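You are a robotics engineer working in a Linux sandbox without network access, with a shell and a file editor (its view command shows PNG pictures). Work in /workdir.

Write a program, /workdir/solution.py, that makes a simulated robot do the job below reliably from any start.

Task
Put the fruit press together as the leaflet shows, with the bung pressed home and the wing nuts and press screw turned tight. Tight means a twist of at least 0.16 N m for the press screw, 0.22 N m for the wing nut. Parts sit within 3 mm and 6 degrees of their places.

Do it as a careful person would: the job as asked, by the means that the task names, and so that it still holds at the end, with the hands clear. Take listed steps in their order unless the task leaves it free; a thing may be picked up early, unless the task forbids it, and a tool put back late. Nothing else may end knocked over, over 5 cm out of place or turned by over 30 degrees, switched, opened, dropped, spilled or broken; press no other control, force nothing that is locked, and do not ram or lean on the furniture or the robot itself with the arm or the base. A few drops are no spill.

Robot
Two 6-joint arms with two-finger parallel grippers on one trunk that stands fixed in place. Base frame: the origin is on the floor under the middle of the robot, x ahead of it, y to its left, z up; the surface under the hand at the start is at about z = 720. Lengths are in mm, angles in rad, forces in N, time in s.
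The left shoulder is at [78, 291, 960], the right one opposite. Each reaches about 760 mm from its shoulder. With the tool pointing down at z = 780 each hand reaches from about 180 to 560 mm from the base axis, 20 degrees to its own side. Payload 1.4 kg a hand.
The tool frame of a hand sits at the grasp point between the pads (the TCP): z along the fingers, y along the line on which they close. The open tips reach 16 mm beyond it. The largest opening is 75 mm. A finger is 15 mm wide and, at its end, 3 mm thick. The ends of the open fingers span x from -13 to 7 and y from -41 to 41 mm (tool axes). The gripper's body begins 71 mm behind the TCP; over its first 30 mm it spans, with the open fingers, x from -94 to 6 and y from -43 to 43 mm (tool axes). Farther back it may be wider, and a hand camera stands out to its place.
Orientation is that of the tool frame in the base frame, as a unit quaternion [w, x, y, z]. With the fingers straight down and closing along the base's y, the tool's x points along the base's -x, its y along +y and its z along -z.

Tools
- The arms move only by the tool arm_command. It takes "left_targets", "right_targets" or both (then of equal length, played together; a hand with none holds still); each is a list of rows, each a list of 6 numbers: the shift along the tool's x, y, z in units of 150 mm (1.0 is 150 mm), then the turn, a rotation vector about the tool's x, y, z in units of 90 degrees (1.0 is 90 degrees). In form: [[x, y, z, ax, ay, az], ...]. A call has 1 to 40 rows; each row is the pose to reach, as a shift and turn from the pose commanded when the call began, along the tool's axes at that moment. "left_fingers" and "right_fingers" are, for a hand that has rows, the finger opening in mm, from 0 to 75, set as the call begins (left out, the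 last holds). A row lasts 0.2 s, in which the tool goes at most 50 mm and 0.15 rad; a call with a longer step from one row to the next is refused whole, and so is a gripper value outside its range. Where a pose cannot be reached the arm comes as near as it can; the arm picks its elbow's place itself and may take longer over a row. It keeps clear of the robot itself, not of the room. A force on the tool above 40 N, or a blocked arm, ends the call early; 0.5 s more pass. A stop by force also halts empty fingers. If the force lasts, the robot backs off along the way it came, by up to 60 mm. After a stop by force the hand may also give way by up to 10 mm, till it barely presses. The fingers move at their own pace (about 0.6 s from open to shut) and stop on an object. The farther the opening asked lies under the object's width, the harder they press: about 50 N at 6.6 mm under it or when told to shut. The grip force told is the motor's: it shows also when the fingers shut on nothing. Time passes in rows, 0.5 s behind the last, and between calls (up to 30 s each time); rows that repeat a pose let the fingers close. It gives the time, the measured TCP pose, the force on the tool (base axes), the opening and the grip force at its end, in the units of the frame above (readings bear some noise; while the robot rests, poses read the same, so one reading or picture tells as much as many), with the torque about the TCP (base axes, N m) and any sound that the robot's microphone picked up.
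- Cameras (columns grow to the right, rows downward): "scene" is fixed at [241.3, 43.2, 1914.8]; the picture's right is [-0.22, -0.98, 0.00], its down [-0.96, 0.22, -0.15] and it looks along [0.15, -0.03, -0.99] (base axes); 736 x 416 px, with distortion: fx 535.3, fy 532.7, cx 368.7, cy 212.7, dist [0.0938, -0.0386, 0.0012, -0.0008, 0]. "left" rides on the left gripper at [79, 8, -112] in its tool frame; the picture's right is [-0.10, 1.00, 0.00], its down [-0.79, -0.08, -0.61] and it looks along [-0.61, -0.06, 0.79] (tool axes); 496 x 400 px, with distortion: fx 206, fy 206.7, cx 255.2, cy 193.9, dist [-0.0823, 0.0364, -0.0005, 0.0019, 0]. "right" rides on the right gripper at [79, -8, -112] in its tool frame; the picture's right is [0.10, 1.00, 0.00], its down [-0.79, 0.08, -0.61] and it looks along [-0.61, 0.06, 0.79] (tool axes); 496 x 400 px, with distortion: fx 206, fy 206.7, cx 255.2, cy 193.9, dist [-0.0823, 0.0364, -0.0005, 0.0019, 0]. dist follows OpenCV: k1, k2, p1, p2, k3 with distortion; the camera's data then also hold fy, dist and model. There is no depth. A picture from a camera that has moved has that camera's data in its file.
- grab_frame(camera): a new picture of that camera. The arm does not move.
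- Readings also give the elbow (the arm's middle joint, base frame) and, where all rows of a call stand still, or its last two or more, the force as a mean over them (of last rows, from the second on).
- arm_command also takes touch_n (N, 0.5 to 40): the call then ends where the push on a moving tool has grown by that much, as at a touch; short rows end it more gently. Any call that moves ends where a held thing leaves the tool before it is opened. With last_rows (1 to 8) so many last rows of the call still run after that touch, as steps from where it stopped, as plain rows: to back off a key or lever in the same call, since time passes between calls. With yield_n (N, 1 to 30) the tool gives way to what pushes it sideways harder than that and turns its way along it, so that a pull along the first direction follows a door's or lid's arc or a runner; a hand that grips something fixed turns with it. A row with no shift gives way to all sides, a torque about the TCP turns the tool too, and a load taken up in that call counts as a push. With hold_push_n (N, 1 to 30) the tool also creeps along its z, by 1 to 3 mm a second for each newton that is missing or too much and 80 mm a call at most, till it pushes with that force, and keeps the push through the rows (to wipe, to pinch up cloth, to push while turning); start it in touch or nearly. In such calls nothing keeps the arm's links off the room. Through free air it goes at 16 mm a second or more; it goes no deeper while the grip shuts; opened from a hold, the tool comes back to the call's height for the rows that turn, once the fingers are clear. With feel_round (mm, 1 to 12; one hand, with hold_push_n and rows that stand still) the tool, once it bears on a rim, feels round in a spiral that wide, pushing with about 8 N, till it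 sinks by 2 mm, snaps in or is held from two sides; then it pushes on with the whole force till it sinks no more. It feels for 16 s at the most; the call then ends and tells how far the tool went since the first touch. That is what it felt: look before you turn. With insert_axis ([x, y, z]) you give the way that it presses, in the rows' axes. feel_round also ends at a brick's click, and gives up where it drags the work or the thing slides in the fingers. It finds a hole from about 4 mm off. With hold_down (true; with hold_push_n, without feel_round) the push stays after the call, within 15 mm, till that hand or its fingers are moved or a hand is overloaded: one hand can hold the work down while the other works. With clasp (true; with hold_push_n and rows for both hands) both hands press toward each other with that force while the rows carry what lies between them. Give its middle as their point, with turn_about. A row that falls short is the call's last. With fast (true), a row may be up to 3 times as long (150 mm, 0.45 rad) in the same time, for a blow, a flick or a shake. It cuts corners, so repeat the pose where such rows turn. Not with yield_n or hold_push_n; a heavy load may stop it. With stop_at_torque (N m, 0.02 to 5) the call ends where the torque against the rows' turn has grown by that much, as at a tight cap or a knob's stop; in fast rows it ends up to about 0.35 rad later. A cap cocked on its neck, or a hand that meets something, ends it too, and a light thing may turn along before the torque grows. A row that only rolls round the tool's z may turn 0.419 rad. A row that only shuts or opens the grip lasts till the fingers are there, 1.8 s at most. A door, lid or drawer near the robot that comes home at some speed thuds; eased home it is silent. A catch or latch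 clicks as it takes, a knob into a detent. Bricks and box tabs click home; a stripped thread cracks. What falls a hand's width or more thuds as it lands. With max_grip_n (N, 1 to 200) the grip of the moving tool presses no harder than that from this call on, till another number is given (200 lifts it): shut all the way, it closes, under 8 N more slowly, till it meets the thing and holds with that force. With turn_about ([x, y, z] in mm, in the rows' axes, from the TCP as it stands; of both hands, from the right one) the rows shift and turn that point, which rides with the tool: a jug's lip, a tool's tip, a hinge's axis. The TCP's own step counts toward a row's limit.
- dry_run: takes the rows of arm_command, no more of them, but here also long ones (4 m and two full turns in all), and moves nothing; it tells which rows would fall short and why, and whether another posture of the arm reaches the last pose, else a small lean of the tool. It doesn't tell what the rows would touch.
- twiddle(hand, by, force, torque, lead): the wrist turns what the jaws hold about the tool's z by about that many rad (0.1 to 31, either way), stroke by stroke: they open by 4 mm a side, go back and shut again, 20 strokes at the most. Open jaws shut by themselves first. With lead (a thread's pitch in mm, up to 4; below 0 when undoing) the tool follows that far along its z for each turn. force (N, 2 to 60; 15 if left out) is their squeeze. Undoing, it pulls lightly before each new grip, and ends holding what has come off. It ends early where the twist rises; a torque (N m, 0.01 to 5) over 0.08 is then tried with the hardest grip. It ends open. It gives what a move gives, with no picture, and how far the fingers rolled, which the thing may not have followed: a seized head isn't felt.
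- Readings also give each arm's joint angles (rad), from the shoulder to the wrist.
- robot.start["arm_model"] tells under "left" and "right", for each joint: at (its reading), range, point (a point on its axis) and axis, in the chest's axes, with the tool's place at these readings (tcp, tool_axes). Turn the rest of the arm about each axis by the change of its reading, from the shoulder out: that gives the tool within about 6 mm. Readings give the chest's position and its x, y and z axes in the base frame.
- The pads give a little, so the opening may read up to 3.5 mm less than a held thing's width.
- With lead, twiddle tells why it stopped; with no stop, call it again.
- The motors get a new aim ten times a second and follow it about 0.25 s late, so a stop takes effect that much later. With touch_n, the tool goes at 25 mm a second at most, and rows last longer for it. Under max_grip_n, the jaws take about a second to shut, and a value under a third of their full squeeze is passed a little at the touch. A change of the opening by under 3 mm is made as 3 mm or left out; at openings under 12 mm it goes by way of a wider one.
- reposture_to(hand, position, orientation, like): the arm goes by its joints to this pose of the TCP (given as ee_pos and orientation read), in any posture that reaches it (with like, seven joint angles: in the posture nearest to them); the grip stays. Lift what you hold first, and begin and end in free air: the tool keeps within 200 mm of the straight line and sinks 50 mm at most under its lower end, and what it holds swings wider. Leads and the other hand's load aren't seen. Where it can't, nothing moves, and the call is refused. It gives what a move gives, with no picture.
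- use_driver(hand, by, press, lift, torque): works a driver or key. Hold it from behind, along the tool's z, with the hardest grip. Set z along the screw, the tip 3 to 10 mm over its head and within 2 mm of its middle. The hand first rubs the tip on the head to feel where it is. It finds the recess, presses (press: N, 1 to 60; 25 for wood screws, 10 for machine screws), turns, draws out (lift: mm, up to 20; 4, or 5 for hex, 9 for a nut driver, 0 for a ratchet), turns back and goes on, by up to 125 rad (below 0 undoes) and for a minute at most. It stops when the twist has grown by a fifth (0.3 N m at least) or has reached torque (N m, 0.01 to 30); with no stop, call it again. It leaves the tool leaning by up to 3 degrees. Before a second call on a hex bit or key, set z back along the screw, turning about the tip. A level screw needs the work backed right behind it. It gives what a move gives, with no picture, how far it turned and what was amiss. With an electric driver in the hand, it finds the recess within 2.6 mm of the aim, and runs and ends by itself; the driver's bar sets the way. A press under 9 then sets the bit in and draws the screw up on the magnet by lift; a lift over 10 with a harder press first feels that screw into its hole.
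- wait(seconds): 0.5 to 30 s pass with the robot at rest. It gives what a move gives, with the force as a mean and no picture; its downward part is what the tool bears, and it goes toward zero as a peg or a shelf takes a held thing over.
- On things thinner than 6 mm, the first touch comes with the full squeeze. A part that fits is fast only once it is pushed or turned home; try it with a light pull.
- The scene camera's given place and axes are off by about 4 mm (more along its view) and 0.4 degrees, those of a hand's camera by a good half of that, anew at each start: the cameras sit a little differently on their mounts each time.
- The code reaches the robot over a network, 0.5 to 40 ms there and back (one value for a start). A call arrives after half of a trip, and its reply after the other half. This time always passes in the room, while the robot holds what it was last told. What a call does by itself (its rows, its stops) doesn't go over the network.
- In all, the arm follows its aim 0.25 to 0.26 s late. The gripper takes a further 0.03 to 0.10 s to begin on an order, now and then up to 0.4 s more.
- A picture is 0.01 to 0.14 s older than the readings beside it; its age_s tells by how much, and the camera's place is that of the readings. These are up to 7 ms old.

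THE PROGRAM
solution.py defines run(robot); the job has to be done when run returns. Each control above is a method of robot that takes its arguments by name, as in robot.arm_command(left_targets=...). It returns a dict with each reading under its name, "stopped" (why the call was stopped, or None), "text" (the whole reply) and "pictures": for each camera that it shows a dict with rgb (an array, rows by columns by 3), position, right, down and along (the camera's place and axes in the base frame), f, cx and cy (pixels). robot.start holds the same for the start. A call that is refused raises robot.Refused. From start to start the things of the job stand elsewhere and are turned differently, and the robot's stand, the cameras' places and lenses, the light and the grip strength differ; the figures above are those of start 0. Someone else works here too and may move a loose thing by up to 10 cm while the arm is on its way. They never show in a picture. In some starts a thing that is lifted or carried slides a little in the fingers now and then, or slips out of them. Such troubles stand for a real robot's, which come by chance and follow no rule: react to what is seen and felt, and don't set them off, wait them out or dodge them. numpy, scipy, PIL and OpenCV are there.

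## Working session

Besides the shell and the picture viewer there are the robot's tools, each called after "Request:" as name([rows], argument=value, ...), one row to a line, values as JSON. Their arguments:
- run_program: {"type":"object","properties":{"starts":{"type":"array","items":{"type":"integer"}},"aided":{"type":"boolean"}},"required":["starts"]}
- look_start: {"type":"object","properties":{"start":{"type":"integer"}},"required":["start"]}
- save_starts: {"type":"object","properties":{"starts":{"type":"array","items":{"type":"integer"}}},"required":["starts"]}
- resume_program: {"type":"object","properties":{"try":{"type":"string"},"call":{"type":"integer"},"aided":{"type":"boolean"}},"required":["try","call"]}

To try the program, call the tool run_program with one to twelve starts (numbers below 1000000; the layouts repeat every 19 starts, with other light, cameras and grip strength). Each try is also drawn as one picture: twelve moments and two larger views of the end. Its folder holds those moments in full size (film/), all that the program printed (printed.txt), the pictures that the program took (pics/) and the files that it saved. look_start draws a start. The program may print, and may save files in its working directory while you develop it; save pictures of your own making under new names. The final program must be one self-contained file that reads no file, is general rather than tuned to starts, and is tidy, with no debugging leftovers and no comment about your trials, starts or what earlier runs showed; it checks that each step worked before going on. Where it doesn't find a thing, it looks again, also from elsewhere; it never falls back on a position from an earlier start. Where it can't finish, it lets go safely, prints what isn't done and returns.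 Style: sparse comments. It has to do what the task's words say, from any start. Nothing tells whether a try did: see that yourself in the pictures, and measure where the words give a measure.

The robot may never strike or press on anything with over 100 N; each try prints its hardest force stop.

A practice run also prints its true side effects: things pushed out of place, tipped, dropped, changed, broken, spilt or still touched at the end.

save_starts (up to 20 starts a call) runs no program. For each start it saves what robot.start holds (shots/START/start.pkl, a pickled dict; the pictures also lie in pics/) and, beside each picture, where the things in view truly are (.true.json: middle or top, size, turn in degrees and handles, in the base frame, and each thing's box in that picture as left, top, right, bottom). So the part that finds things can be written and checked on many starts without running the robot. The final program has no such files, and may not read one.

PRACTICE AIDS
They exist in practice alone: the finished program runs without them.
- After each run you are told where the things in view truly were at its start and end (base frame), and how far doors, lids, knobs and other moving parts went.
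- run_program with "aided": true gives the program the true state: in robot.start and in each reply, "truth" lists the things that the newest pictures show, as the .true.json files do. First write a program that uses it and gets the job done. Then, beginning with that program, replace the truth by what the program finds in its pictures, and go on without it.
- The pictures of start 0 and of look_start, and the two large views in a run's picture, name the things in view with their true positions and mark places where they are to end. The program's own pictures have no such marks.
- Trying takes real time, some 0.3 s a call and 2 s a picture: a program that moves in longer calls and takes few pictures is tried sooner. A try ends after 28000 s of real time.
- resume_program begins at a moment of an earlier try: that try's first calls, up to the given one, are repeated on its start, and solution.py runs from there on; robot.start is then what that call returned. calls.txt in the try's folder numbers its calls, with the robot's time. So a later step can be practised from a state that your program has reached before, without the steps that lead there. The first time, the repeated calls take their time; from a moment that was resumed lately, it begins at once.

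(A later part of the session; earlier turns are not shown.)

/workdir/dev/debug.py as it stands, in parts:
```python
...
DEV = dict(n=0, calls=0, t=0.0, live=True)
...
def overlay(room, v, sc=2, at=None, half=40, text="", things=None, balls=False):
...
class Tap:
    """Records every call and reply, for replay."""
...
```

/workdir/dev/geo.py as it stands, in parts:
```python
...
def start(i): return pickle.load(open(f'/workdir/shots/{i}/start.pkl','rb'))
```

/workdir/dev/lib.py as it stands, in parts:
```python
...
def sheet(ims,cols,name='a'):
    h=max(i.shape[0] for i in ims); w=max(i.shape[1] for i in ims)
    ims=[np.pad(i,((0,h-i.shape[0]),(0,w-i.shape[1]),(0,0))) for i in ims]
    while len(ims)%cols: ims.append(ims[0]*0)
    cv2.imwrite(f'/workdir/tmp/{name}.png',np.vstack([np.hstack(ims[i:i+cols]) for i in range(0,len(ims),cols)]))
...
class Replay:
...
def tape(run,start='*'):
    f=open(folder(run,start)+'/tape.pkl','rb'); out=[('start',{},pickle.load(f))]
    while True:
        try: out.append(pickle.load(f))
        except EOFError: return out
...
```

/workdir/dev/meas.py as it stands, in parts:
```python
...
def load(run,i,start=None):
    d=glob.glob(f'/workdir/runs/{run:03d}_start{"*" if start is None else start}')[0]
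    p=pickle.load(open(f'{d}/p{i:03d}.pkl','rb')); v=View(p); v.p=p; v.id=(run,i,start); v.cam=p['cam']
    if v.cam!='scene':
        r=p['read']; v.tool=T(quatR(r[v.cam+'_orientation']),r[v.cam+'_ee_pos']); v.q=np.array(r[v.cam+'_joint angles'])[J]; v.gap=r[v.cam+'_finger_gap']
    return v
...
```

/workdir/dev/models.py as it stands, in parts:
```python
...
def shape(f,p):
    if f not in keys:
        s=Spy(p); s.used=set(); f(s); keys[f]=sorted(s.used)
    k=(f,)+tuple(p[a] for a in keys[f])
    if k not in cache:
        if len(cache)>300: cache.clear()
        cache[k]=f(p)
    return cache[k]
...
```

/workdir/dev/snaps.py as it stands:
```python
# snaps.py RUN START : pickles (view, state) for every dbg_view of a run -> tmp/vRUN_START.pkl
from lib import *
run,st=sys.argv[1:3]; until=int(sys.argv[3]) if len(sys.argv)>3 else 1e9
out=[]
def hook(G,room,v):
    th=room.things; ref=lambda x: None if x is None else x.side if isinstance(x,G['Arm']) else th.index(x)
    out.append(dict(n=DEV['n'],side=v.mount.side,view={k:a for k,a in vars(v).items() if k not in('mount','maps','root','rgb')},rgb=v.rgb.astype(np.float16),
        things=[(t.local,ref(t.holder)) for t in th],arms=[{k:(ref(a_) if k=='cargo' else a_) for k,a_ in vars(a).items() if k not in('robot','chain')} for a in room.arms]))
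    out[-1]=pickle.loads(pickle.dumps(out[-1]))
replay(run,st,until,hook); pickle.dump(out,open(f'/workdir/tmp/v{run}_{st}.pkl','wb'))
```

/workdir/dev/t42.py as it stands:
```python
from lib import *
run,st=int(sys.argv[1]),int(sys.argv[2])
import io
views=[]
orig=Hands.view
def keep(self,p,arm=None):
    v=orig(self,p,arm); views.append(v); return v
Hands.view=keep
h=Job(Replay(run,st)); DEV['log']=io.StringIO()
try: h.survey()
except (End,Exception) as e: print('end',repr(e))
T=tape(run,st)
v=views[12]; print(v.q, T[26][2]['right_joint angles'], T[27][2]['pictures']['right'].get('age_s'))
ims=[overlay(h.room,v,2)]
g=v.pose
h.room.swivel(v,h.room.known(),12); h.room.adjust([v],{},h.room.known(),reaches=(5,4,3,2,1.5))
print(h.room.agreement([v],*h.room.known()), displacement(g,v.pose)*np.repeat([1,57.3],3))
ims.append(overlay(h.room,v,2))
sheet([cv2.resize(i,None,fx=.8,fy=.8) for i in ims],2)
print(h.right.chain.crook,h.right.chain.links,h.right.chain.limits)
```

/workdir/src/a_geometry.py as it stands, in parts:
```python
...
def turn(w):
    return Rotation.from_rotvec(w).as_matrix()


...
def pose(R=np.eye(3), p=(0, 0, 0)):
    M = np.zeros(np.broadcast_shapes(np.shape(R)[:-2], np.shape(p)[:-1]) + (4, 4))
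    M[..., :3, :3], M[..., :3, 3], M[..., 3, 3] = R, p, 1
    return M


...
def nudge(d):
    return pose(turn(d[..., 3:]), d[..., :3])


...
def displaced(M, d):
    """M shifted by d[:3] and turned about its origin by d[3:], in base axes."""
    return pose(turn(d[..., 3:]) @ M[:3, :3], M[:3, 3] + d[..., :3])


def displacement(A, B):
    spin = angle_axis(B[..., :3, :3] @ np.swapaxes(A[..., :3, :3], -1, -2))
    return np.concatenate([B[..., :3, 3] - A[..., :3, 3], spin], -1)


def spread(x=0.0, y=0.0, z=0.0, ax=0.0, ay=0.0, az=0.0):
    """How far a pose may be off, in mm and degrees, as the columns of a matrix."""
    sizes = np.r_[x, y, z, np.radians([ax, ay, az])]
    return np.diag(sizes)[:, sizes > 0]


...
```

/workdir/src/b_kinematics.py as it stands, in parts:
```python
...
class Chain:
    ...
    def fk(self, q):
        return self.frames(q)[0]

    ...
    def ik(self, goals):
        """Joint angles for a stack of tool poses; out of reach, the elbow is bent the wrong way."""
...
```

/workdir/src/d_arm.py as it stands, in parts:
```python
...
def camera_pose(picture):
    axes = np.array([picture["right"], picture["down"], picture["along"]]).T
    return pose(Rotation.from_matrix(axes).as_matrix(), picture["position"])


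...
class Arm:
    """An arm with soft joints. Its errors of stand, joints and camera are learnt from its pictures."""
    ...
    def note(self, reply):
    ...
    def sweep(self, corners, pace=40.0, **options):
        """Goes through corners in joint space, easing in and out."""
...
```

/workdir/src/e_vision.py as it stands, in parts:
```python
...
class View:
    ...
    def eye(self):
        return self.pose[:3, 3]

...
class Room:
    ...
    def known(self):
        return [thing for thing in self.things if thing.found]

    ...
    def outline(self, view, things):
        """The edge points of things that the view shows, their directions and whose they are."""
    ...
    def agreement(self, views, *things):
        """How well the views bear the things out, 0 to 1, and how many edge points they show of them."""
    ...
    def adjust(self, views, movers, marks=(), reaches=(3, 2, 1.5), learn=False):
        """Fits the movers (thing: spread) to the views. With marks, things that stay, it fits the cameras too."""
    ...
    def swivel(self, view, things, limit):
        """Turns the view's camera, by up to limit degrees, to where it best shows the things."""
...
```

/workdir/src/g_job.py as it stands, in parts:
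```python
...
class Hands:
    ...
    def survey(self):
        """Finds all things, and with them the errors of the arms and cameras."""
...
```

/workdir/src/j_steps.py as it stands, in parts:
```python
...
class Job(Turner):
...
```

```bash
cd /workdir/dev; cat >> t42.py <<'E'
print('given',T[27][2]['pictures']['right']['position'],'model',g[:3,3], 'model vs given',displacement(camera_pose(T[27][2]['pictures']['right']),g)*np.repeat([1,57.3],3))
res=[]
for dx in range(-60,41,10):
  for dz in range(-50,31,10):
    v.pose=displaced(g,np.array([dx,0,dz,0,0,0.]))
    h.room.swivel(v,h.room.known(),9); h.room.adjust([v],{},h.room.known(),reaches=(5,4,3,2,1.5))
    res.append((h.room.agreement([v],*h.room.known()),v.pose))
res.sort(key=lambda r:-r[0][0])
for r in res[:4]: print(r[0],displacement(g,r[1])*np.repeat([1,57.3],3))
v.pose=res[0][1]; ims=[overlay(h.room,v,2)]
v.pose=camera_pose(T[27][2]['pictures']['right']); ims.append(overlay(h.room,v,2))
sheet([cv2.resize(i,None,fx=.8,fy=.8) for i in ims],2)
E
python3 t42.py 46 18
```

```text
end Failed('the arm was stopped')
[ 0.15  1.12  0.6   0.87  1.47 -0.13] [0.159, 1.112, 0.0, 0.607, 0.862, 1.468, -0.126] 0.035
(np.float64(0.12731369010058874), 229) [-28.69   4.18 -23.19  -1.31   1.24  -0.26]
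-0.2404215191377111 [264.01 252.21] [[-2.58  1.22]
 [-1.54  2.06]
 [ 0.03  3.05]
 [-1.54  1.54]
 [ 0.03  3.11]
 [-2.06  2.06]]
given [ 531.5 -242.6  925.3] model [ 531.3  -252.89  931.11] model vs given [ -0.2  -10.29   5.81  -3.37   5.71   1.82]
(np.float64(0.41483436671622304), 257) [-34.43   4.77 -28.23  -2.11   2.09  -0.48]
(np.float64(0.4019187078182255), 258) [-34.84   4.76 -27.64  -2.06   2.17  -0.51]
(np.float64(0.32890285854982537), 255) [-35.41   3.89 -29.48  -1.61   1.4   -0.85]
(np.float64(0.3280362725500154), 242) [-31.79   4.14 -31.36  -1.48   1.8   -0.71]
```

View /workdir/tmp/a.png

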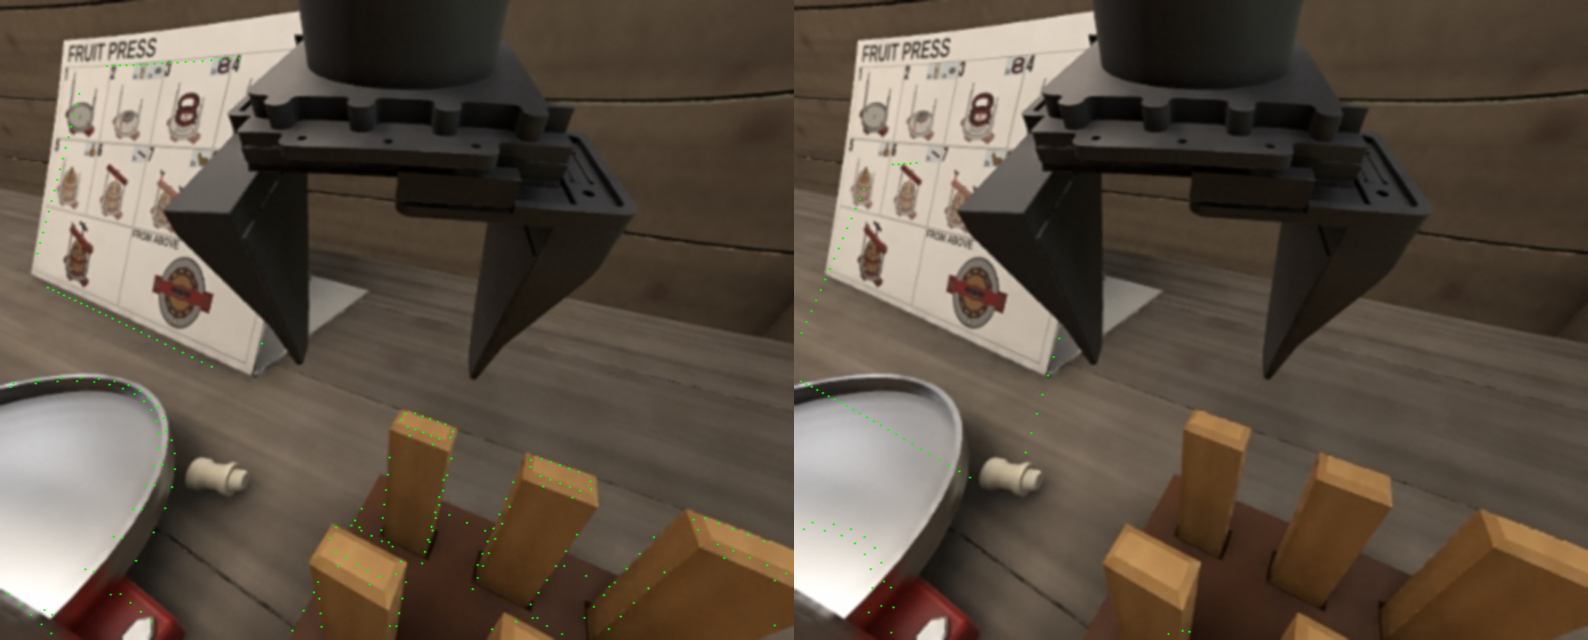

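```bash
cd /workdir/dev; cat >> t42.py <<'E'
from scipy.optimize import least_squares
room=h.room; arm=h.right
class Free:
    side='right'; jitter=spread(10,10,10,3,3,3); correction=np.eye(4); errors=np.zeros(6); doubt=np.eye(6)*1e-6
    def __init__(s,M,tone): s.M=M; s.tone=tone
    def camera(s,q,e): return displaced(s.M,e)
v.pose=res[0][1]
meas=[]
for k in (7,8,9,10,11,12):
    w=views[k]; w.mount=Free(w.pose.copy(),arm.tone)
    for _ in range(3): room.adjust([w],{},room.known(),reaches=(8,6,4,3,2,1.5))
    meas.append((w.q,w.pose)); print(k,w.q,room.agreement([w],*room.known()),displacement(arm.camera(w.q,arm.errors),w.pose)*np.repeat([1,57.3],3))
sd=np.r_[30,30,30,np.radians([2,2,2,3,3,6,4,4]),2,2,2,np.radians([.15]*3)]
def f(x): return np.r_[np.concatenate([displacement(arm.camera(q,x*sd),M)*np.repeat([1/1.,57.3/.15],3) for q,M in meas]),x]
r=least_squares(f,arm.errors/sd); print(r.x*sd*np.repeat([1,57.3,1,57.3],[3,8,3,3])); print(r.fun[:36].reshape(6,6))
sheet([cv2.resize(overlay(room,views[k],2),None,fx=.8,fy=.8) for k in (8,12)],2)
E
python3 t42.py 46 18 | tail -14
```

```text
(np.float64(0.3280362725500154), 242) [-31.79   4.14 -31.36  -1.48   1.8   -0.71]
7 [-0.3   0.26  1.45  1.43  1.57 -0.3 ] (np.float64(0.525432921942047), 1213) [ 2.1  -0.68 -0.86 -0.26  0.33  0.02]
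8 [-0.09  0.39  1.24  1.17  1.38 -0.5 ] (np.float64(0.5214217359958604), 1335) [ 0.41  0.82 -3.38 -0.13  0.19 -0.19]
9 [0.39 0.29 1.41 1.44 1.57 0.74] (np.float64(0.7068442067664327), 1240) [ 0.57  3.95 -4.31 -0.9  -0.2   0.24]
10 [0.62 0.36 1.29 1.02 1.73 0.32] (np.float64(0.7132796990157103), 1214) [-0.84  3.92 -2.49 -0.35 -0.06 -0.12]
11 [ 0.77  0.44  1.24  1.39  1.52 -0.54] (np.float64(0.7595057107800043), 752) [ 0.83  0.24 -0.61 -0.12 -0.06  0.25]
12 [ 0.15  1.12  0.6   0.87  1.47 -0.13] (np.float64(0.4537319833430409), 263) [-29.71   2.84 -27.16  -1.42   4.25  -0.15]
[ 10.33   5.98 -74.45   0.25  -0.53   0.14   8.56 -27.94  26.83   1.8   -2.64  -0.4   -1.79  -2.27  -0.26   0.1    0.08]
[[-1.67  2.37 -2.99  2.3  -7.6  -1.72]
 [ 5.59  1.03  4.03  2.34 -7.56 -0.38]
 [-0.46 -1.82 -4.51 -0.27 -4.49 -0.49]
 [ 3.53  0.13  1.74  0.33 -2.46  0.75]
 [ 2.1  -2.64  2.52  1.58 -2.89  0.4 ]
 [-9.08  0.94 -0.87 -6.46 21.94  1.41]]
```

View /workdir/tmp/a.png

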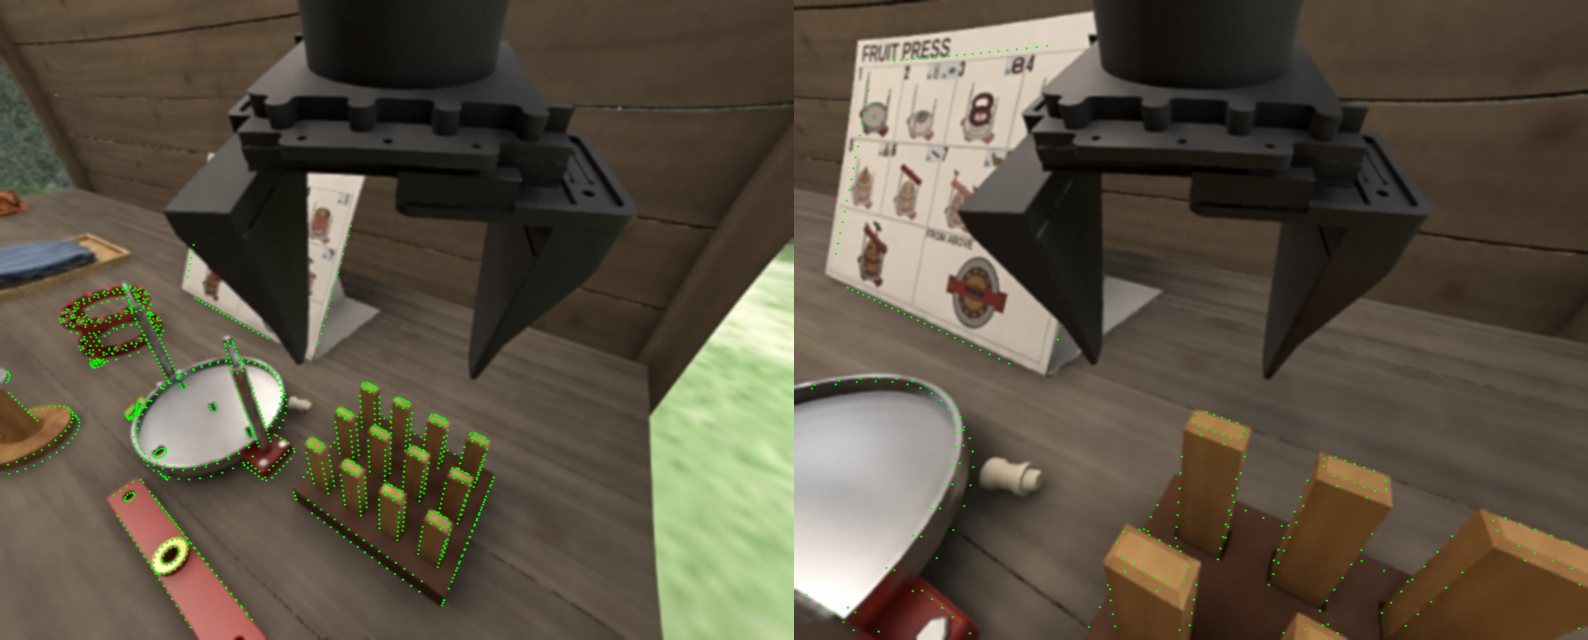

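```bash
cd /workdir/dev; python3 - <<'E'
from lib import *
for st in range(19):
    S=pickle.load(open(f'/workdir/shots/{st}/start.pkl','rb'))
    print(st,*[(c,p['rgb'].shape[:2],p['f'],p.get('fy'),p['cx'],p['cy'],p.get('model'),np.round(p['dist'],3).tolist()) for c,p in S['pictures'].items() if c=='right'])
T=tape(46,18)
for i in (0,22,27): 
    p=T[i][2]['pictures']['right']; print({k:v for k,v in p.items() if k!='rgb'})
print(T[26][2]['text'])
E
```

```text
0 ('right', (400, 496), 206.0, 206.7, 255.2, 193.9, 'radial', [-0.082, 0.036, -0.0, 0.002, 0.0])
1 ('right', (400, 496), 206.0, 206.7, 255.2, 193.9, 'radial', [-0.082, 0.036, -0.0, 0.002, 0.0])
2 ('right', (400, 496), 206.0, 206.7, 255.2, 193.9, 'radial', [-0.082, 0.036, -0.0, 0.002, 0.0])
3 ('right', (400, 496), 206.0, 206.7, 255.2, 193.9, 'radial', [-0.082, 0.036, -0.0, 0.002, 0.0])
4 ('right', (400, 496), 206.0, 206.7, 255.2, 193.9, 'radial', [-0.082, 0.036, -0.0, 0.002, 0.0])
5 ('right', (400, 496), 206.0, 206.7, 255.2, 193.9, 'radial', [-0.082, 0.036, -0.0, 0.002, 0.0])
6 ('right', (400, 496), 206.0, 206.7, 255.2, 193.9, 'radial', [-0.082, 0.036, -0.0, 0.002, 0.0])
7 ('right', (400, 496), 206.0, 206.7, 255.2, 193.9, 'radial', [-0.082, 0.036, -0.0, 0.002, 0.0])
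8 ('right', (400, 496), 206.0, 206.7, 255.2, 193.9, 'radial', [-0.082, 0.036, -0.0, 0.002, 0.0])
9 ('right', (400, 496), 206.0, 206.7, 255.2, 193.9, 'radial', [-0.082, 0.036, -0.0, 0.002, 0.0])
10 ('right', (400, 496), 206.0, 206.7, 255.2, 193.9, 'radial', [-0.082, 0.036, -0.0, 0.002, 0.0])
11 ('right', (400, 496), 206.0, 206.7, 255.2, 193.9, 'radial', [-0.082, 0.036, -0.0, 0.002, 0.0])
12 ('right', (400, 496), 206.0, 206.7, 255.2, 193.9, 'radial', [-0.082, 0.036, -0.0, 0.002, 0.0])
13 ('right', (400, 496), 206.0, 206.7, 255.2, 193.9, 'radial', [-0.082, 0.036, -0.0, 0.002, 0.0])
14 ('right', (400, 496), 206.0, 206.7, 255.2, 193.9, 'radial', [-0.082, 0.036, -0.0, 0.002, 0.0])
15 ('right', (400, 496), 206.0, 206.7, 255.2, 193.9, 'radial', [-0.082, 0.036, -0.0, 0.002, 0.0])
16 ('right', (400, 496), 206.0, 206.7, 255.2, 193.9, 'radial', [-0.082, 0.036, -0.0, 0.002, 0.0])
17 ('right', (400, 496), 206.0, 206.7, 255.2, 193.9, 'radial', [-0.082, 0.036, -0.0, 0.002, 0.0])
18 ('right', (400, 496), 206.0, 206.7, 255.2, 193.9, 'radial', [-0.082, 0.036, -0.0, 0.002, 0.0])
{'position': array([ 147.8, -505.3, 1134.8]), 'right': array([-0.09,  1.  , -0.02]), 'down': array([0.79, 0.08, 0.61]), 'along': array([ 0.61,  0.04, -0.79]), 'f': 206.0, 'cx': 255.2, 'cy': 193.9, 'fy': 206.7, 'dist': array([-0.08,  0.04, -0.  ,  0.  ,  0.  ]), 'model': 'radial', 'age_s': 0.024}
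{'position': array([ 304. ,  -98.2, 1074. ]), 'right': array([-0.35,  0.94, -0.05]), 'down': array([0.37, 0.18, 0.91]), 'along': array([ 0.86,  0.3 , -0.41]), 'f': 206.0, 'cx': 255.2, 'cy': 193.9, 'fy': 206.7, 'dist': array([-0.08,  0.04, -0.  ,  0.  ,  0.  ]), 'model': 'radial', 'age_s': 0.034}
{'position': array([ 531.5, -242.6,  925.3]), 'right': array([-0.39,  0.92, -0.04]), 'down': array([0.3 , 0.16, 0.94]), 'along': array([ 0.87,  0.36, -0.34]), 'f': 206.0, 'cx': 255.2, 'cy': 193.9, 'fy': 206.7, 'dist': array([-0.08,  0.04, -0.  ,  0.  ,  0.  ]), 'model': 'radial', 'age_s': 0.035}
time: 71.2
left_ee_pos: [225.3, 516.2, 1010.5]
left_orientation: [0.045, -0.09, 0.995, 0.002]
left_contact_force: [1.1, 0.4, 0.3]
left_mean force: [0.74, 0.38, 0.35]
left_ft_torque: [0.05, -0.01, 0.01]
left_finger_gap: 75.0
left_gripper_force: 0.1
left_joint angles: [-0.853, 0.073, 0.0, 1.616, 1.386, 1.513, -0.672]
left_elbow: [86.1, 330.1, 1222.9]
right_ee_pos: [649.2, -194.5, 874.0]
right_orientation: [0.276, -0.15, 0.948, 0.054]
right_contact_force: [-5.5, -1.3, -0.4]
right_mean force: [-5.16, -0.82, -0.5]
right_ft_torque: [-0.05, -0.03, 0.01]
right_finger_gap: 75.0
right_gripper_force: 0.1
right_joint angles: [0.159, 1.112, 0.0, 0.607, 0.862, 1.468, -0.126]
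right_elbow: [312.9, -260.1, 1077.1]
right joints allow a turn about the tool's z of: [2.094, -1.92]
chest position: [0.1, -0.2, 960.1]
chest axes: [[1.0, 0.0, 0.0], [0.0, 1.0, 0.0], [0.0, 0.0, 1.0]]
```

```bash
cd /workdir/dev; cat > t43.py <<'E'
from lib import *
run,st=int(sys.argv[1]),int(sys.argv[2])
import io
views=[]
orig=Hands.view
def keep(self,p,arm=None):
    v=orig(self,p,arm); v.given=camera_pose(p); views.append(v); return v
Hands.view=keep
h=Job(Replay(run,st)); DEV['log']=io.StringIO()
try: h.survey()
except (End,Exception) as e: print('end',repr(e))
room=h.room; arm=h.right
class Free:
    side='right'; jitter=spread(10,10,10,3,3,3); correction=np.eye(4); errors=np.zeros(6); doubt=np.eye(6)*1e-6
    def __init__(s,M,tone): s.M=M; s.tone=tone
    def camera(s,q,e): return displaced(s.M,e)
rng=np.random.default_rng(0); ims=[]; meas=[]
for k in (7,8,9,10,11,12):
    w=views[k]; g=w.pose; res=[]
    if k==12: g=displaced(g,np.array([-30,3,-27,-.025,.074,0]))
    for t in range(14):
        P=room.outline(w,room.known())[0].mean(0)
        w.pose=pose(turn(rng.normal(0,.035,3)*(t>0)),P)@pose(p=-P)@g
        w.mount=Free(w.pose.copy(),arm.tone); room.swivel(w,room.known(),1.5)
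        for _ in range(2): room.adjust([w],{},room.known(),reaches=(6,4,3,2,1.5))
        res.append((room.agreement([w],*room.known())[0],w.pose))
    res.sort(key=lambda r:-r[0]); w.pose=res[0][1]; meas.append((w.q,w.pose))
    print(k,np.array([r[0] for r in res[:5]]),'vs model',displacement(arm.camera(w.q,arm.errors),w.pose)*np.repeat([1,57.3],3),'vs given',displacement(w.given,w.pose)*np.repeat([1,57.3],3))
    ims.append(cv2.resize(overlay(room,w,3),None,fx=.37,fy=.37,interpolation=cv2.INTER_AREA))
sheet(ims,3); pickle.dump(meas,open('/workdir/tmp/meas.pkl','wb'))
E
python3 t43.py 46 18
```

```text
end Failed('the arm was stopped')
7 [0.64 0.64 0.64 0.64 0.64] vs model [ 0.89  5.77 -1.05 -1.32  0.08  0.  ] vs given [2.88 5.31 9.45 0.5  5.67 2.47]
8 [0.65 0.65 0.65 0.65 0.65] vs model [ 0.72  4.   -2.74 -0.69  0.23 -0.2 ] vs given [-1.03  1.41  3.46 -1.65  6.1   1.82]
9 [0.71 0.71 0.71 0.71 0.71] vs model [ 0.56  3.92 -4.33 -0.89 -0.2   0.24] vs given [ 3.39 -4.36  1.93 -4.21  5.13  2.66]
10 [0.71 0.71 0.71 0.71 0.71] vs model [-0.84  3.91 -2.49 -0.35 -0.06 -0.12] vs given [  1.68 -10.88   0.31  -6.54   4.48   1.82]
11 [0.76 0.76 0.76 0.76 0.76] vs model [ 0.93  0.25 -0.56 -0.12 -0.04  0.25] vs given [12.59 -7.93  7.66 -6.07  3.4   2.55]
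12 [0.65 0.54 0.46 0.43 0.43] vs model [-26.53   4.59 -25.94  -1.86   6.03  -0.54] vs given [-26.73  -5.7  -20.13  -5.1   11.78   1.37]
```

View /workdir/tmp/a.png

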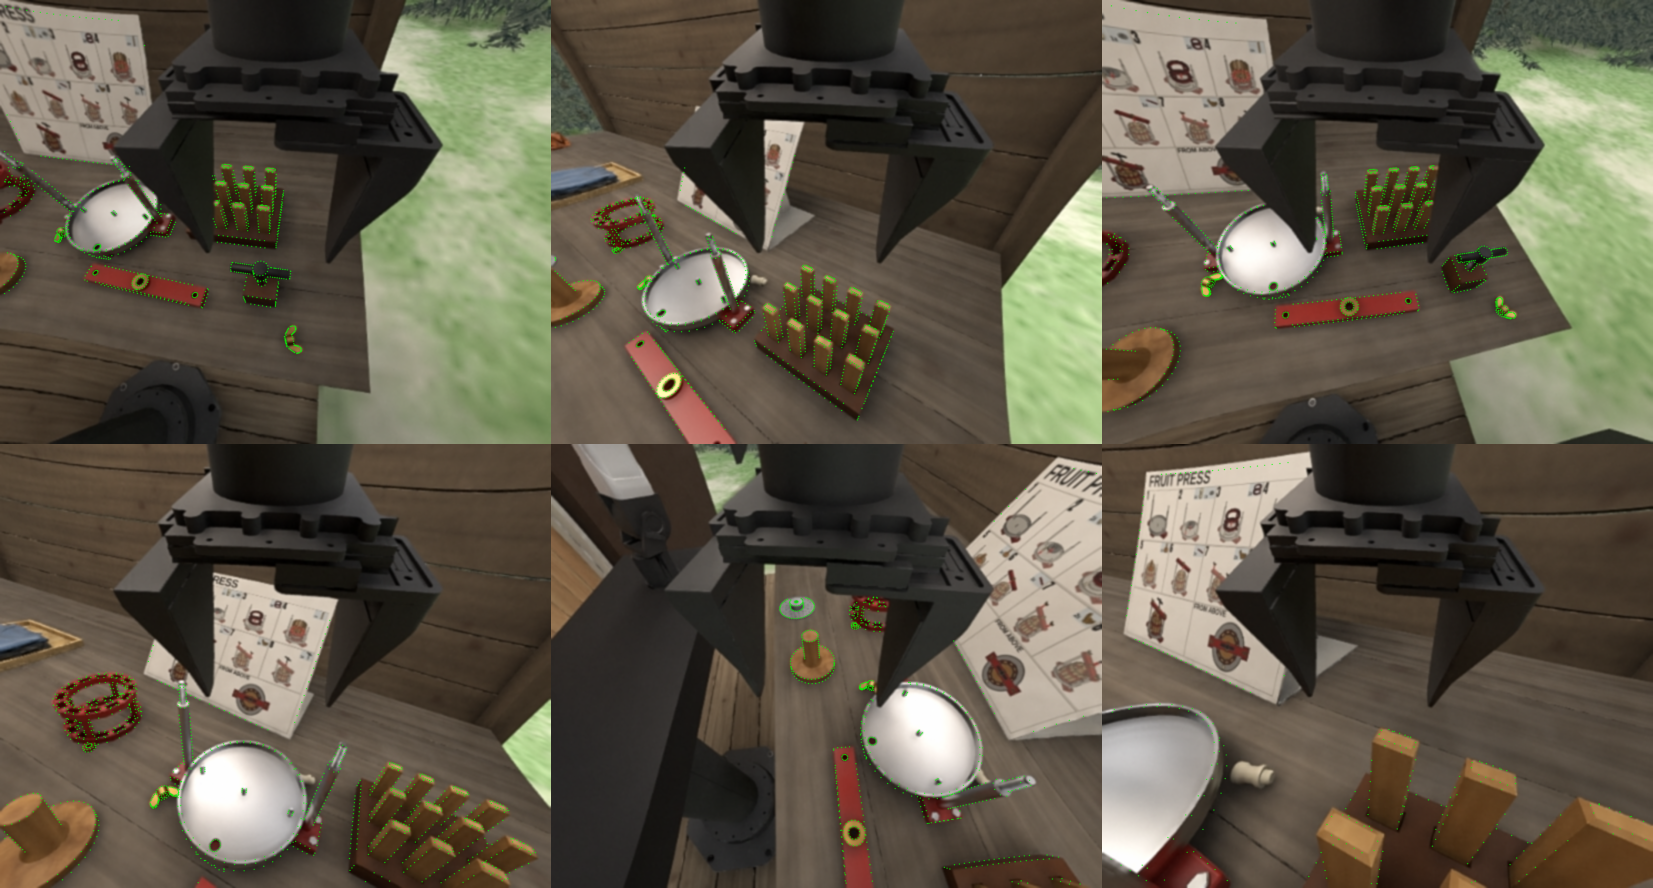

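```bash
cd /workdir; cat build.sh; cat > exp/e10.py <<'E'
def run(robot):
    t = Tap(robot)
    first = pickle.load(open('/workdir/runs/046_start18/tape.pkl', 'rb'))
    now = t.start; t.start = first
    arm = Arm(t, 'right'); arm.note(now)
    f = open('/workdir/runs/046_start18/tape.pkl', 'rb'); pickle.load(f); C = arm.chain.fk(arm.aim)
    for i in range(26):
        n, a, r = pickle.load(f)
        if n == 'arm_command' and 'right_targets' in a: C = C @ nudge(np.array(a['right_targets'][-1]) * np.repeat([150, np.pi / 2], 3))
    arm.aim = arm.chain.ik(C)
    def series(tag):
        ims = []
        for k in range(3):
            r = t.grab_frame(camera='right'); p = r['pictures']['right']
            ims.append(np.float32(p['rgb'][:150, :, 1]))
            w = t.wait(seconds=0.7); arm.note(w)
            print(tag, k, p['age_s'], p['position'], cv2.phaseCorrelate(ims[0], ims[-1])[0], arm.motors, np.degrees(arm.aim - arm.motors))
    series('as is')
    for q in ([0.16, 0.7, 0.9, 0.9, 1.47, -0.13], [0.16, 0.8, 0.7, 0.9, 1.47, -0.13], [0.16, 0.85, 0.6, 0.9, 1.47, -0.13], [0.16, 0.9, 0.5, 0.9, 1.47, -0.13], [0.16, 0.6, 1.0, 0.9, 1.47, -0.13]):
        try:
            arm.sweep([np.array(q)], rest=2)
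            print('after', arm.motors, np.degrees(arm.aim - arm.motors))
        except Failed as e: print(e)
        series(str(q[2]))
E
./build.sh e10
```

```text
#!/bin/bash
# ./build.sh final | ./build.sh EXPERIMENT
cd /workdir
if [ "$1" = final ]; then cat src/*.py | grep -v '^ *dbg' > solution.py; else cat src/*.py dev/debug.py exp/$1.py > solution.py; fi
python3 -m py_compile solution.py && wc -l solution.py
2594 solution.py
```

Request:
resume_program(try="046_start18", call=26)

```text
start 18: the program ran to its end; ended at 101 s after 41 calls; force stops 0; side effects: none; picture: runs/047_start18/film.png
truly, at the start (base frame, mm): strainer disc middle [319.0, 338.0, 730.0], turned -144.0 degrees; basket cage middle [515.0, 285.0, 756.0], turned -147.0 degrees; stave middle [496.0, -232.0, 773.0], turned 0.0 degrees; stave middle [496.0, -274.0, 773.0], turned 0.0 degrees; stave middle [496.0, -316.0, 773.0], turned 0.0 degrees; stave middle [496.0, -358.0, 773.0], turned 0.0 degrees; stave middle [540.0, -232.0, 773.0], turned 0.0 degrees; stave middle [540.0, -274.0, 773.0], turned 0.0 degrees; stave middle [540.0, -316.0, 773.0], turned 0.0 degrees; stave middle [540.0, -358.0, 773.0], turned 0.0 degrees; stave middle [584.0, -232.0, 773.0], turned 0.0 degrees; stave middle [584.0, -274.0, 773.0], turned 0.0 degrees; stave middle [584.0, -316.0, 773.0], turned 0.0 degrees; stave middle [584.0, -358.0, 773.0], turned 0.0 degrees; press ram middle [341.0, 142.0, 764.0], turned -6.0 degrees; cross beam middle [367.0, -157.0, 733.0], turned 87.0 degrees
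truly, at the end (base frame, mm): strainer disc middle [319.0, 338.0, 730.0], turned -144.0 degrees; basket cage middle [515.0, 285.0, 756.0], turned -147.0 degrees; stave middle [496.0, -232.0, 773.0], turned 0.0 degrees; stave middle [496.0, -274.0, 773.0], turned 0.0 degrees; stave middle [496.0, -316.0, 773.0], turned 0.0 degrees; stave middle [496.0, -358.0, 773.0], turned 0.0 degrees; stave middle [540.0, -232.0, 773.0], turned 0.0 degrees; stave middle [540.0, -274.0, 773.0], turned 0.0 degrees; stave middle [540.0, -316.0, 773.0], turned 0.0 degrees; stave middle [540.0, -358.0, 773.0], turned 0.0 degrees; stave middle [584.0, -232.0, 773.0], turned 0.0 degrees; stave middle [584.0, -274.0, 773.0], turned 0.0 degrees; stave middle [584.0, -316.0, 773.0], turned 0.0 degrees; stave middle [584.0, -358.0, 773.0], turned 0.0 degrees; press ram middle [341.0, 142.0, 764.0], turned -6.0 degrees; cross beam middle [367.0, -157.0, 733.0], turned 87.0 degrees
51.6 1043.3] (0.0, 0.0) [ 0.16  0.7   0.88  0.94  1.47 -0.14] [ 0.35 -1.7   1.77 -1.46  0.61 -0.37]
0.9 1 0.027 [ 469.9 -251.3 1043.2] (-20.296816813822204, 45.50675927163044) [ 0.16  0.7   0.89  0.94  1.47 -0.14] [ 0.35 -1.69  1.28 -1.44  0.62 -0.37]
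0.9 2 0.024 [ 469.1 -251.5 1041.4] (-21.08905244999363, 53.33376337006031) [ 0.16  0.7   0.89  0.94  1.47 -0.14] [ 0.34 -1.67  1.25 -1.43  0.62 -0.37]
after [ 0.16  0.82  0.66  0.89  1.47 -0.13] [ 0.07  0.15  1.06 -0.44 -0.16  0.57]
0.7 0 0.028 [ 513.1 -244.3 1042.9] (0.0, 0.0) [ 0.16  0.82  0.66  0.89  1.47 -0.13] [ 0.1   0.1   1.54 -0.58 -0.17  0.57]
0.7 1 0.025 [ 513.7 -244.3 1044.2] (4.1846110968402, -10.347234839692788) [ 0.16  0.82  0.66  0.89  1.47 -0.13] [ 0.1   0.1   1.55 -0.56 -0.17  0.57]
0.7 2 0.033 [ 513.7 -244.3 1044.3] (4.205978707074195, -10.380042280818472) [ 0.16  0.82  0.66  0.89  1.47 -0.13] [ 0.09  0.09  1.56 -0.54 -0.17  0.57]
after [ 0.16  0.86  0.58  0.91  1.47 -0.13] [-0.1   0.32  0.3   0.29 -0.83 -0.52]
0.6 0 0.037 [ 520.  -244.6 1043.7] (5.684341886080802e-14, 0.0) [ 0.16  0.86  0.58  0.91  1.47 -0.13] [-0.1   0.32  0.3   0.29 -0.83 -0.52]
0.6 1 0.044 [ 520.  -244.6 1043.8] (0.02104484340858903, -0.04886450253943053) [ 0.16  0.86  0.58  0.91  1.47 -0.13] [-0.1   0.28  0.38  0.27 -0.83 -0.52]
0.6 2 0.051 [ 520.1 -244.6 1043.8] (0.04071395717829773, -0.11305655445470109) [ 0.16  0.86  0.58  0.91  1.47 -0.13] [-0.1   0.29  0.38  0.27 -0.83 -0.52]
after [ 0.16  0.88  0.55  0.87  1.47 -0.13] [-0.25  2.21 -3.07  0.57 -0.73  0.45]
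0.5 0 0.045 [ 531.2 -242.9 1047.4] (5.684341886080802e-14, -1.4210854715202004e-14) [ 0.16  0.88  0.54  0.87  1.47 -0.13] [-0.22  2.18 -2.98  0.55 -0.62  0.45]
0.5 1 0.052 [ 531.3 -242.9 1047.5] (0.14699512774492973, -0.18564336257752245) [ 0.16  0.88  0.54  0.87  1.47 -0.13] [-0.22  2.17 -2.97  0.57 -0.62  0.45]
0.5 2 0.026 [ 531.4 -242.9 1047.5] (0.22752838299234668, -0.2644349332779399) [ 0.16  0.88  0.54  0.87  1.47 -0.13] [-0.21  2.17 -2.96  0.59 -0.62  0.45]
after [ 0.16  0.6   1.01  0.94  1.47 -0.13] [-0.12 -1.49  0.34 -1.41  0.47 -0.6 ]
1.0 0 0.03 [ 444.9 -257.1 1054.3] (0.0, 0.0) [ 0.16  0.58  1.02  0.93  1.48 -0.13] [-0.1  -0.81  0.19 -0.51  0.46 -0.6 ]
1.0 1 0.047 [ 446.5 -257.  1057.3] (-14.760472175881034, 35.52758231546815) [ 0.16  0.58  1.03  0.93  1.48 -0.13] [-0.11 -0.81 -0.27 -0.47  0.47 -0.49]
1.0 2 0.044 [ 445.7 -257.3 1055.4] (-22.405737526105327, 52.679499483580216) [ 0.16  0.58  1.03  0.93  1.48 -0.13] [-0.11 -0.8  -0.28 -0.48  0.47 -0.49]
```

```bash
cd /workdir/dev; head -8 ../runs/047_start18/printed.txt | cut -c1-200; python3 - <<'E'
from lib import *
T=tape(47,18); ims=[]
for i,(n,a,r) in enumerate(T):
    if n=='grab_frame':
        im=np.ascontiguousarray(r['pictures']['right']['rgb'][::-1,::-1,::-1]); cv2.putText(im,'%d t=%.1f'%(i,r['time']),(3,18),0,.6,(0,255,255),2); ims.append(im)
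    if n=='arm_command': print(i,len(a['right_targets']),r['time'])
sheet(ims[:6]+ims[-3:],3)
E
```

```text
as is 0 0.035 [ 531.5 -242.7  925.5] (-5.684341886080802e-14, 1.4210854715202004e-14) [ 0.16  1.13  0.59  0.87  1.47 -0.13] [ 0.06  1.7  -2.12  1.01 -0.68  0.39]
as is 1 0.052 [ 531.1 -242.4  921.2] (-0.046805080962911916, -31.461070826005) [ 0.16  1.13  0.59  0.87  1.47 -0.13] [ 0.06  1.67 -2.04  0.98 -0.68  0.39]
as is 2 0.026 [ 531.1 -242.4  921.3] (-0.14602111510023974, -31.34941327278547) [ 0.16  1.13  0.59  0.87  1.47 -0.13] [ 0.06  1.66 -2.03  0.99 -0.68  0.39]
after [ 0.16  0.7   0.88  0.96  1.47 -0.14] [ 0.38 -1.74  1.78 -2.23  0.6  -0.36]
0.9 0 0.053 [ 467.5 -251.6 1043.3] (0.0, 0.0) [ 0.16  0.7   0.88  0.94  1.47 -0.14] [ 0.35 -1.7   1.77 -1.46  0.61 -0.37]
0.9 1 0.027 [ 469.9 -251.3 1043.2] (-20.296816813822204, 45.50675927163044) [ 0.16  0.7   0.89  0.94  1.47 -0.14] [ 0.35 -1.69  1.28 -1.44  0.62 -0.37]
0.9 2 0.024 [ 469.1 -251.5 1041.4] (-21.08905244999363, 53.33376337006031) [ 0.16  0.7   0.89  0.94  1.47 -0.14] [ 0.34 -1.67  1.25 -1.43  0.62 -0.37]
after [ 0.16  0.82  0.66  0.89  1.47 -0.13] [ 0.07  0.15  1.06 -0.44 -0.16  0.57]Traceback (most recent call last):
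  File "<stdin>", line 5, in <module>
KeyError: 'time'
```

View /workdir/tmp/a.png

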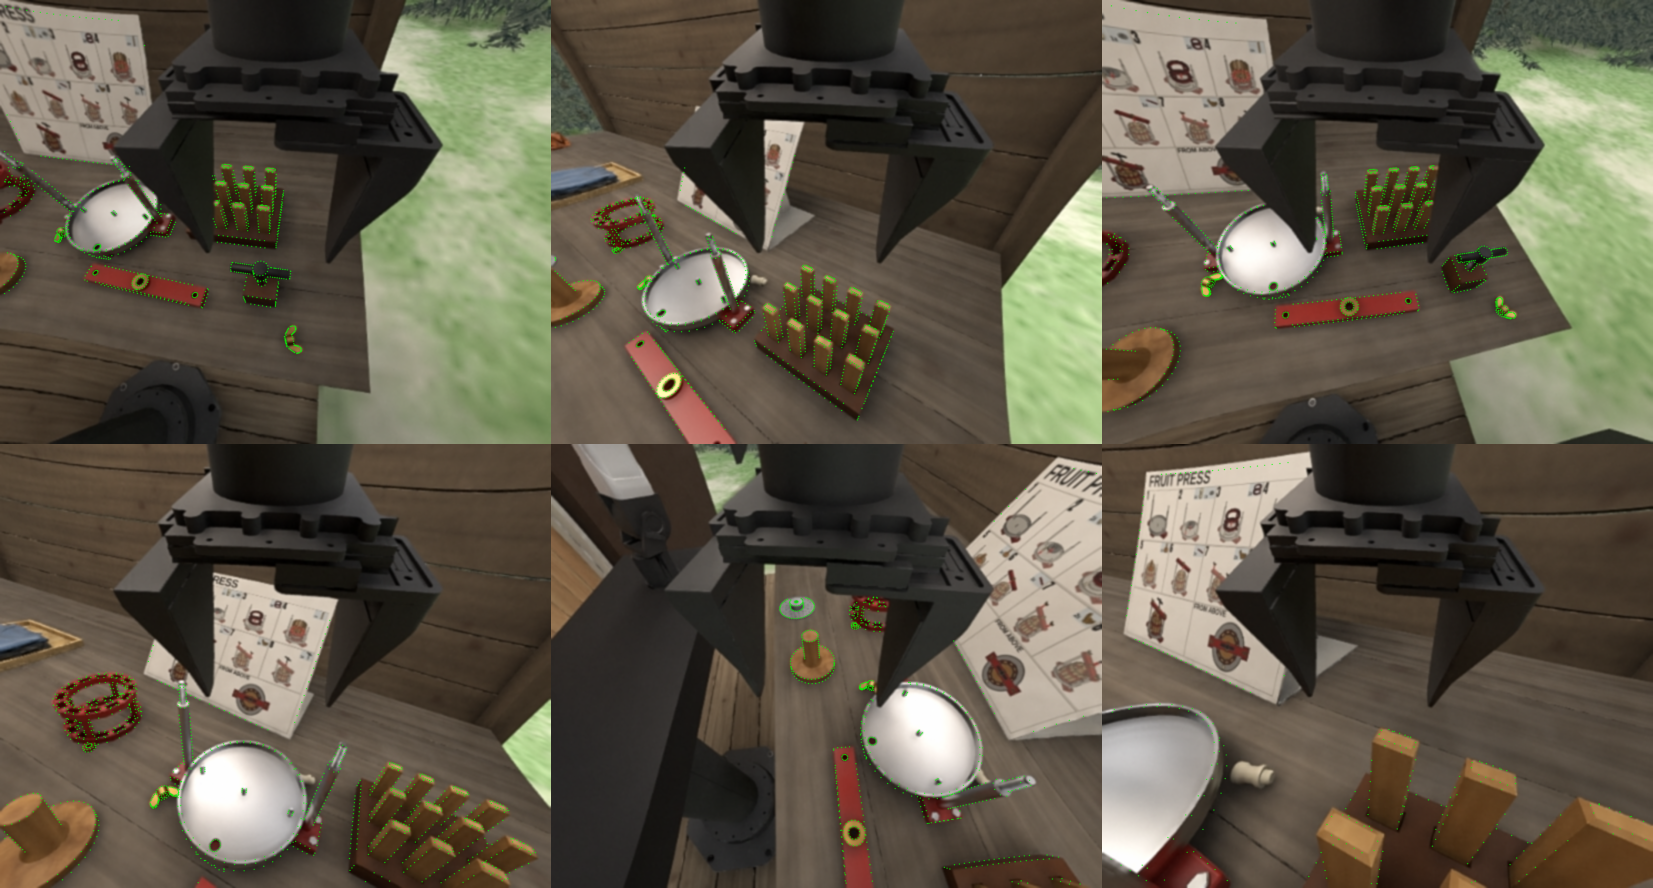

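```bash
cd /workdir/dev; python3 - <<'E'
from lib import *
T=tape(47,18); ims=[]
for i,(n,a,r) in enumerate(T):
    if n=='grab_frame':
        im=np.ascontiguousarray(r['pictures']['right']['rgb'][::-1,::-1,::-1]); cv2.putText(im,'%d'%(i),(3,18),0,.6,(0,255,255),2); ims.append(im)
    if n=='arm_command': print(i,len(a['right_targets']),r['time'])
sheet(ims[:6]+ims[-3:],3)
E
cat ../runs/047_start18/calls.txt | sed -n '25,70p' | tr '\n' ';'
```

```text
7 7 76.8
14 5 82.1
21 4 87.1
28 4 92.2
35 6 97.6
25 38.1 s arm_command;26 71.2 s arm_command;27 71.2 s grab_frame;28 72.5 s wait;29 72.5 s grab_frame;30 73.7 s wait;31 73.7 s grab_frame;32 74.9 s wait;33 76.8 s arm_command;34 76.9 s grab_frame;35 78.1 s wait;36 78.1 s grab_frame;37 79.3 s wait;38 79.3 s grab_frame;39 80.6 s wait;40 82.1 s arm_command;41 82.1 s grab_frame;42 83.3 s wait;43 83.3 s grab_frame;44 84.6 s wait;45 84.6 s grab_frame;46 85.8 s wait;47 87.1 s arm_command;48 87.2 s grab_frame;49 88.4 s wait;50 88.4 s grab_frame;51 89.6 s wait;52 89.6 s grab_frame;53 90.8 s wait;54 92.2 s arm_command;55 92.2 s grab_frame;56 93.4 s wait;57 93.4 s grab_frame;58 94.7 s wait;59 94.7 s grab_frame;60 95.9 s wait;61 97.6 s arm_command;62 97.6 s grab_frame;63 98.9 s wait;64 98.9 s grab_frame;65 100.1 s wait;66 100.1 s grab_frame;67 101.3 s wait;
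```

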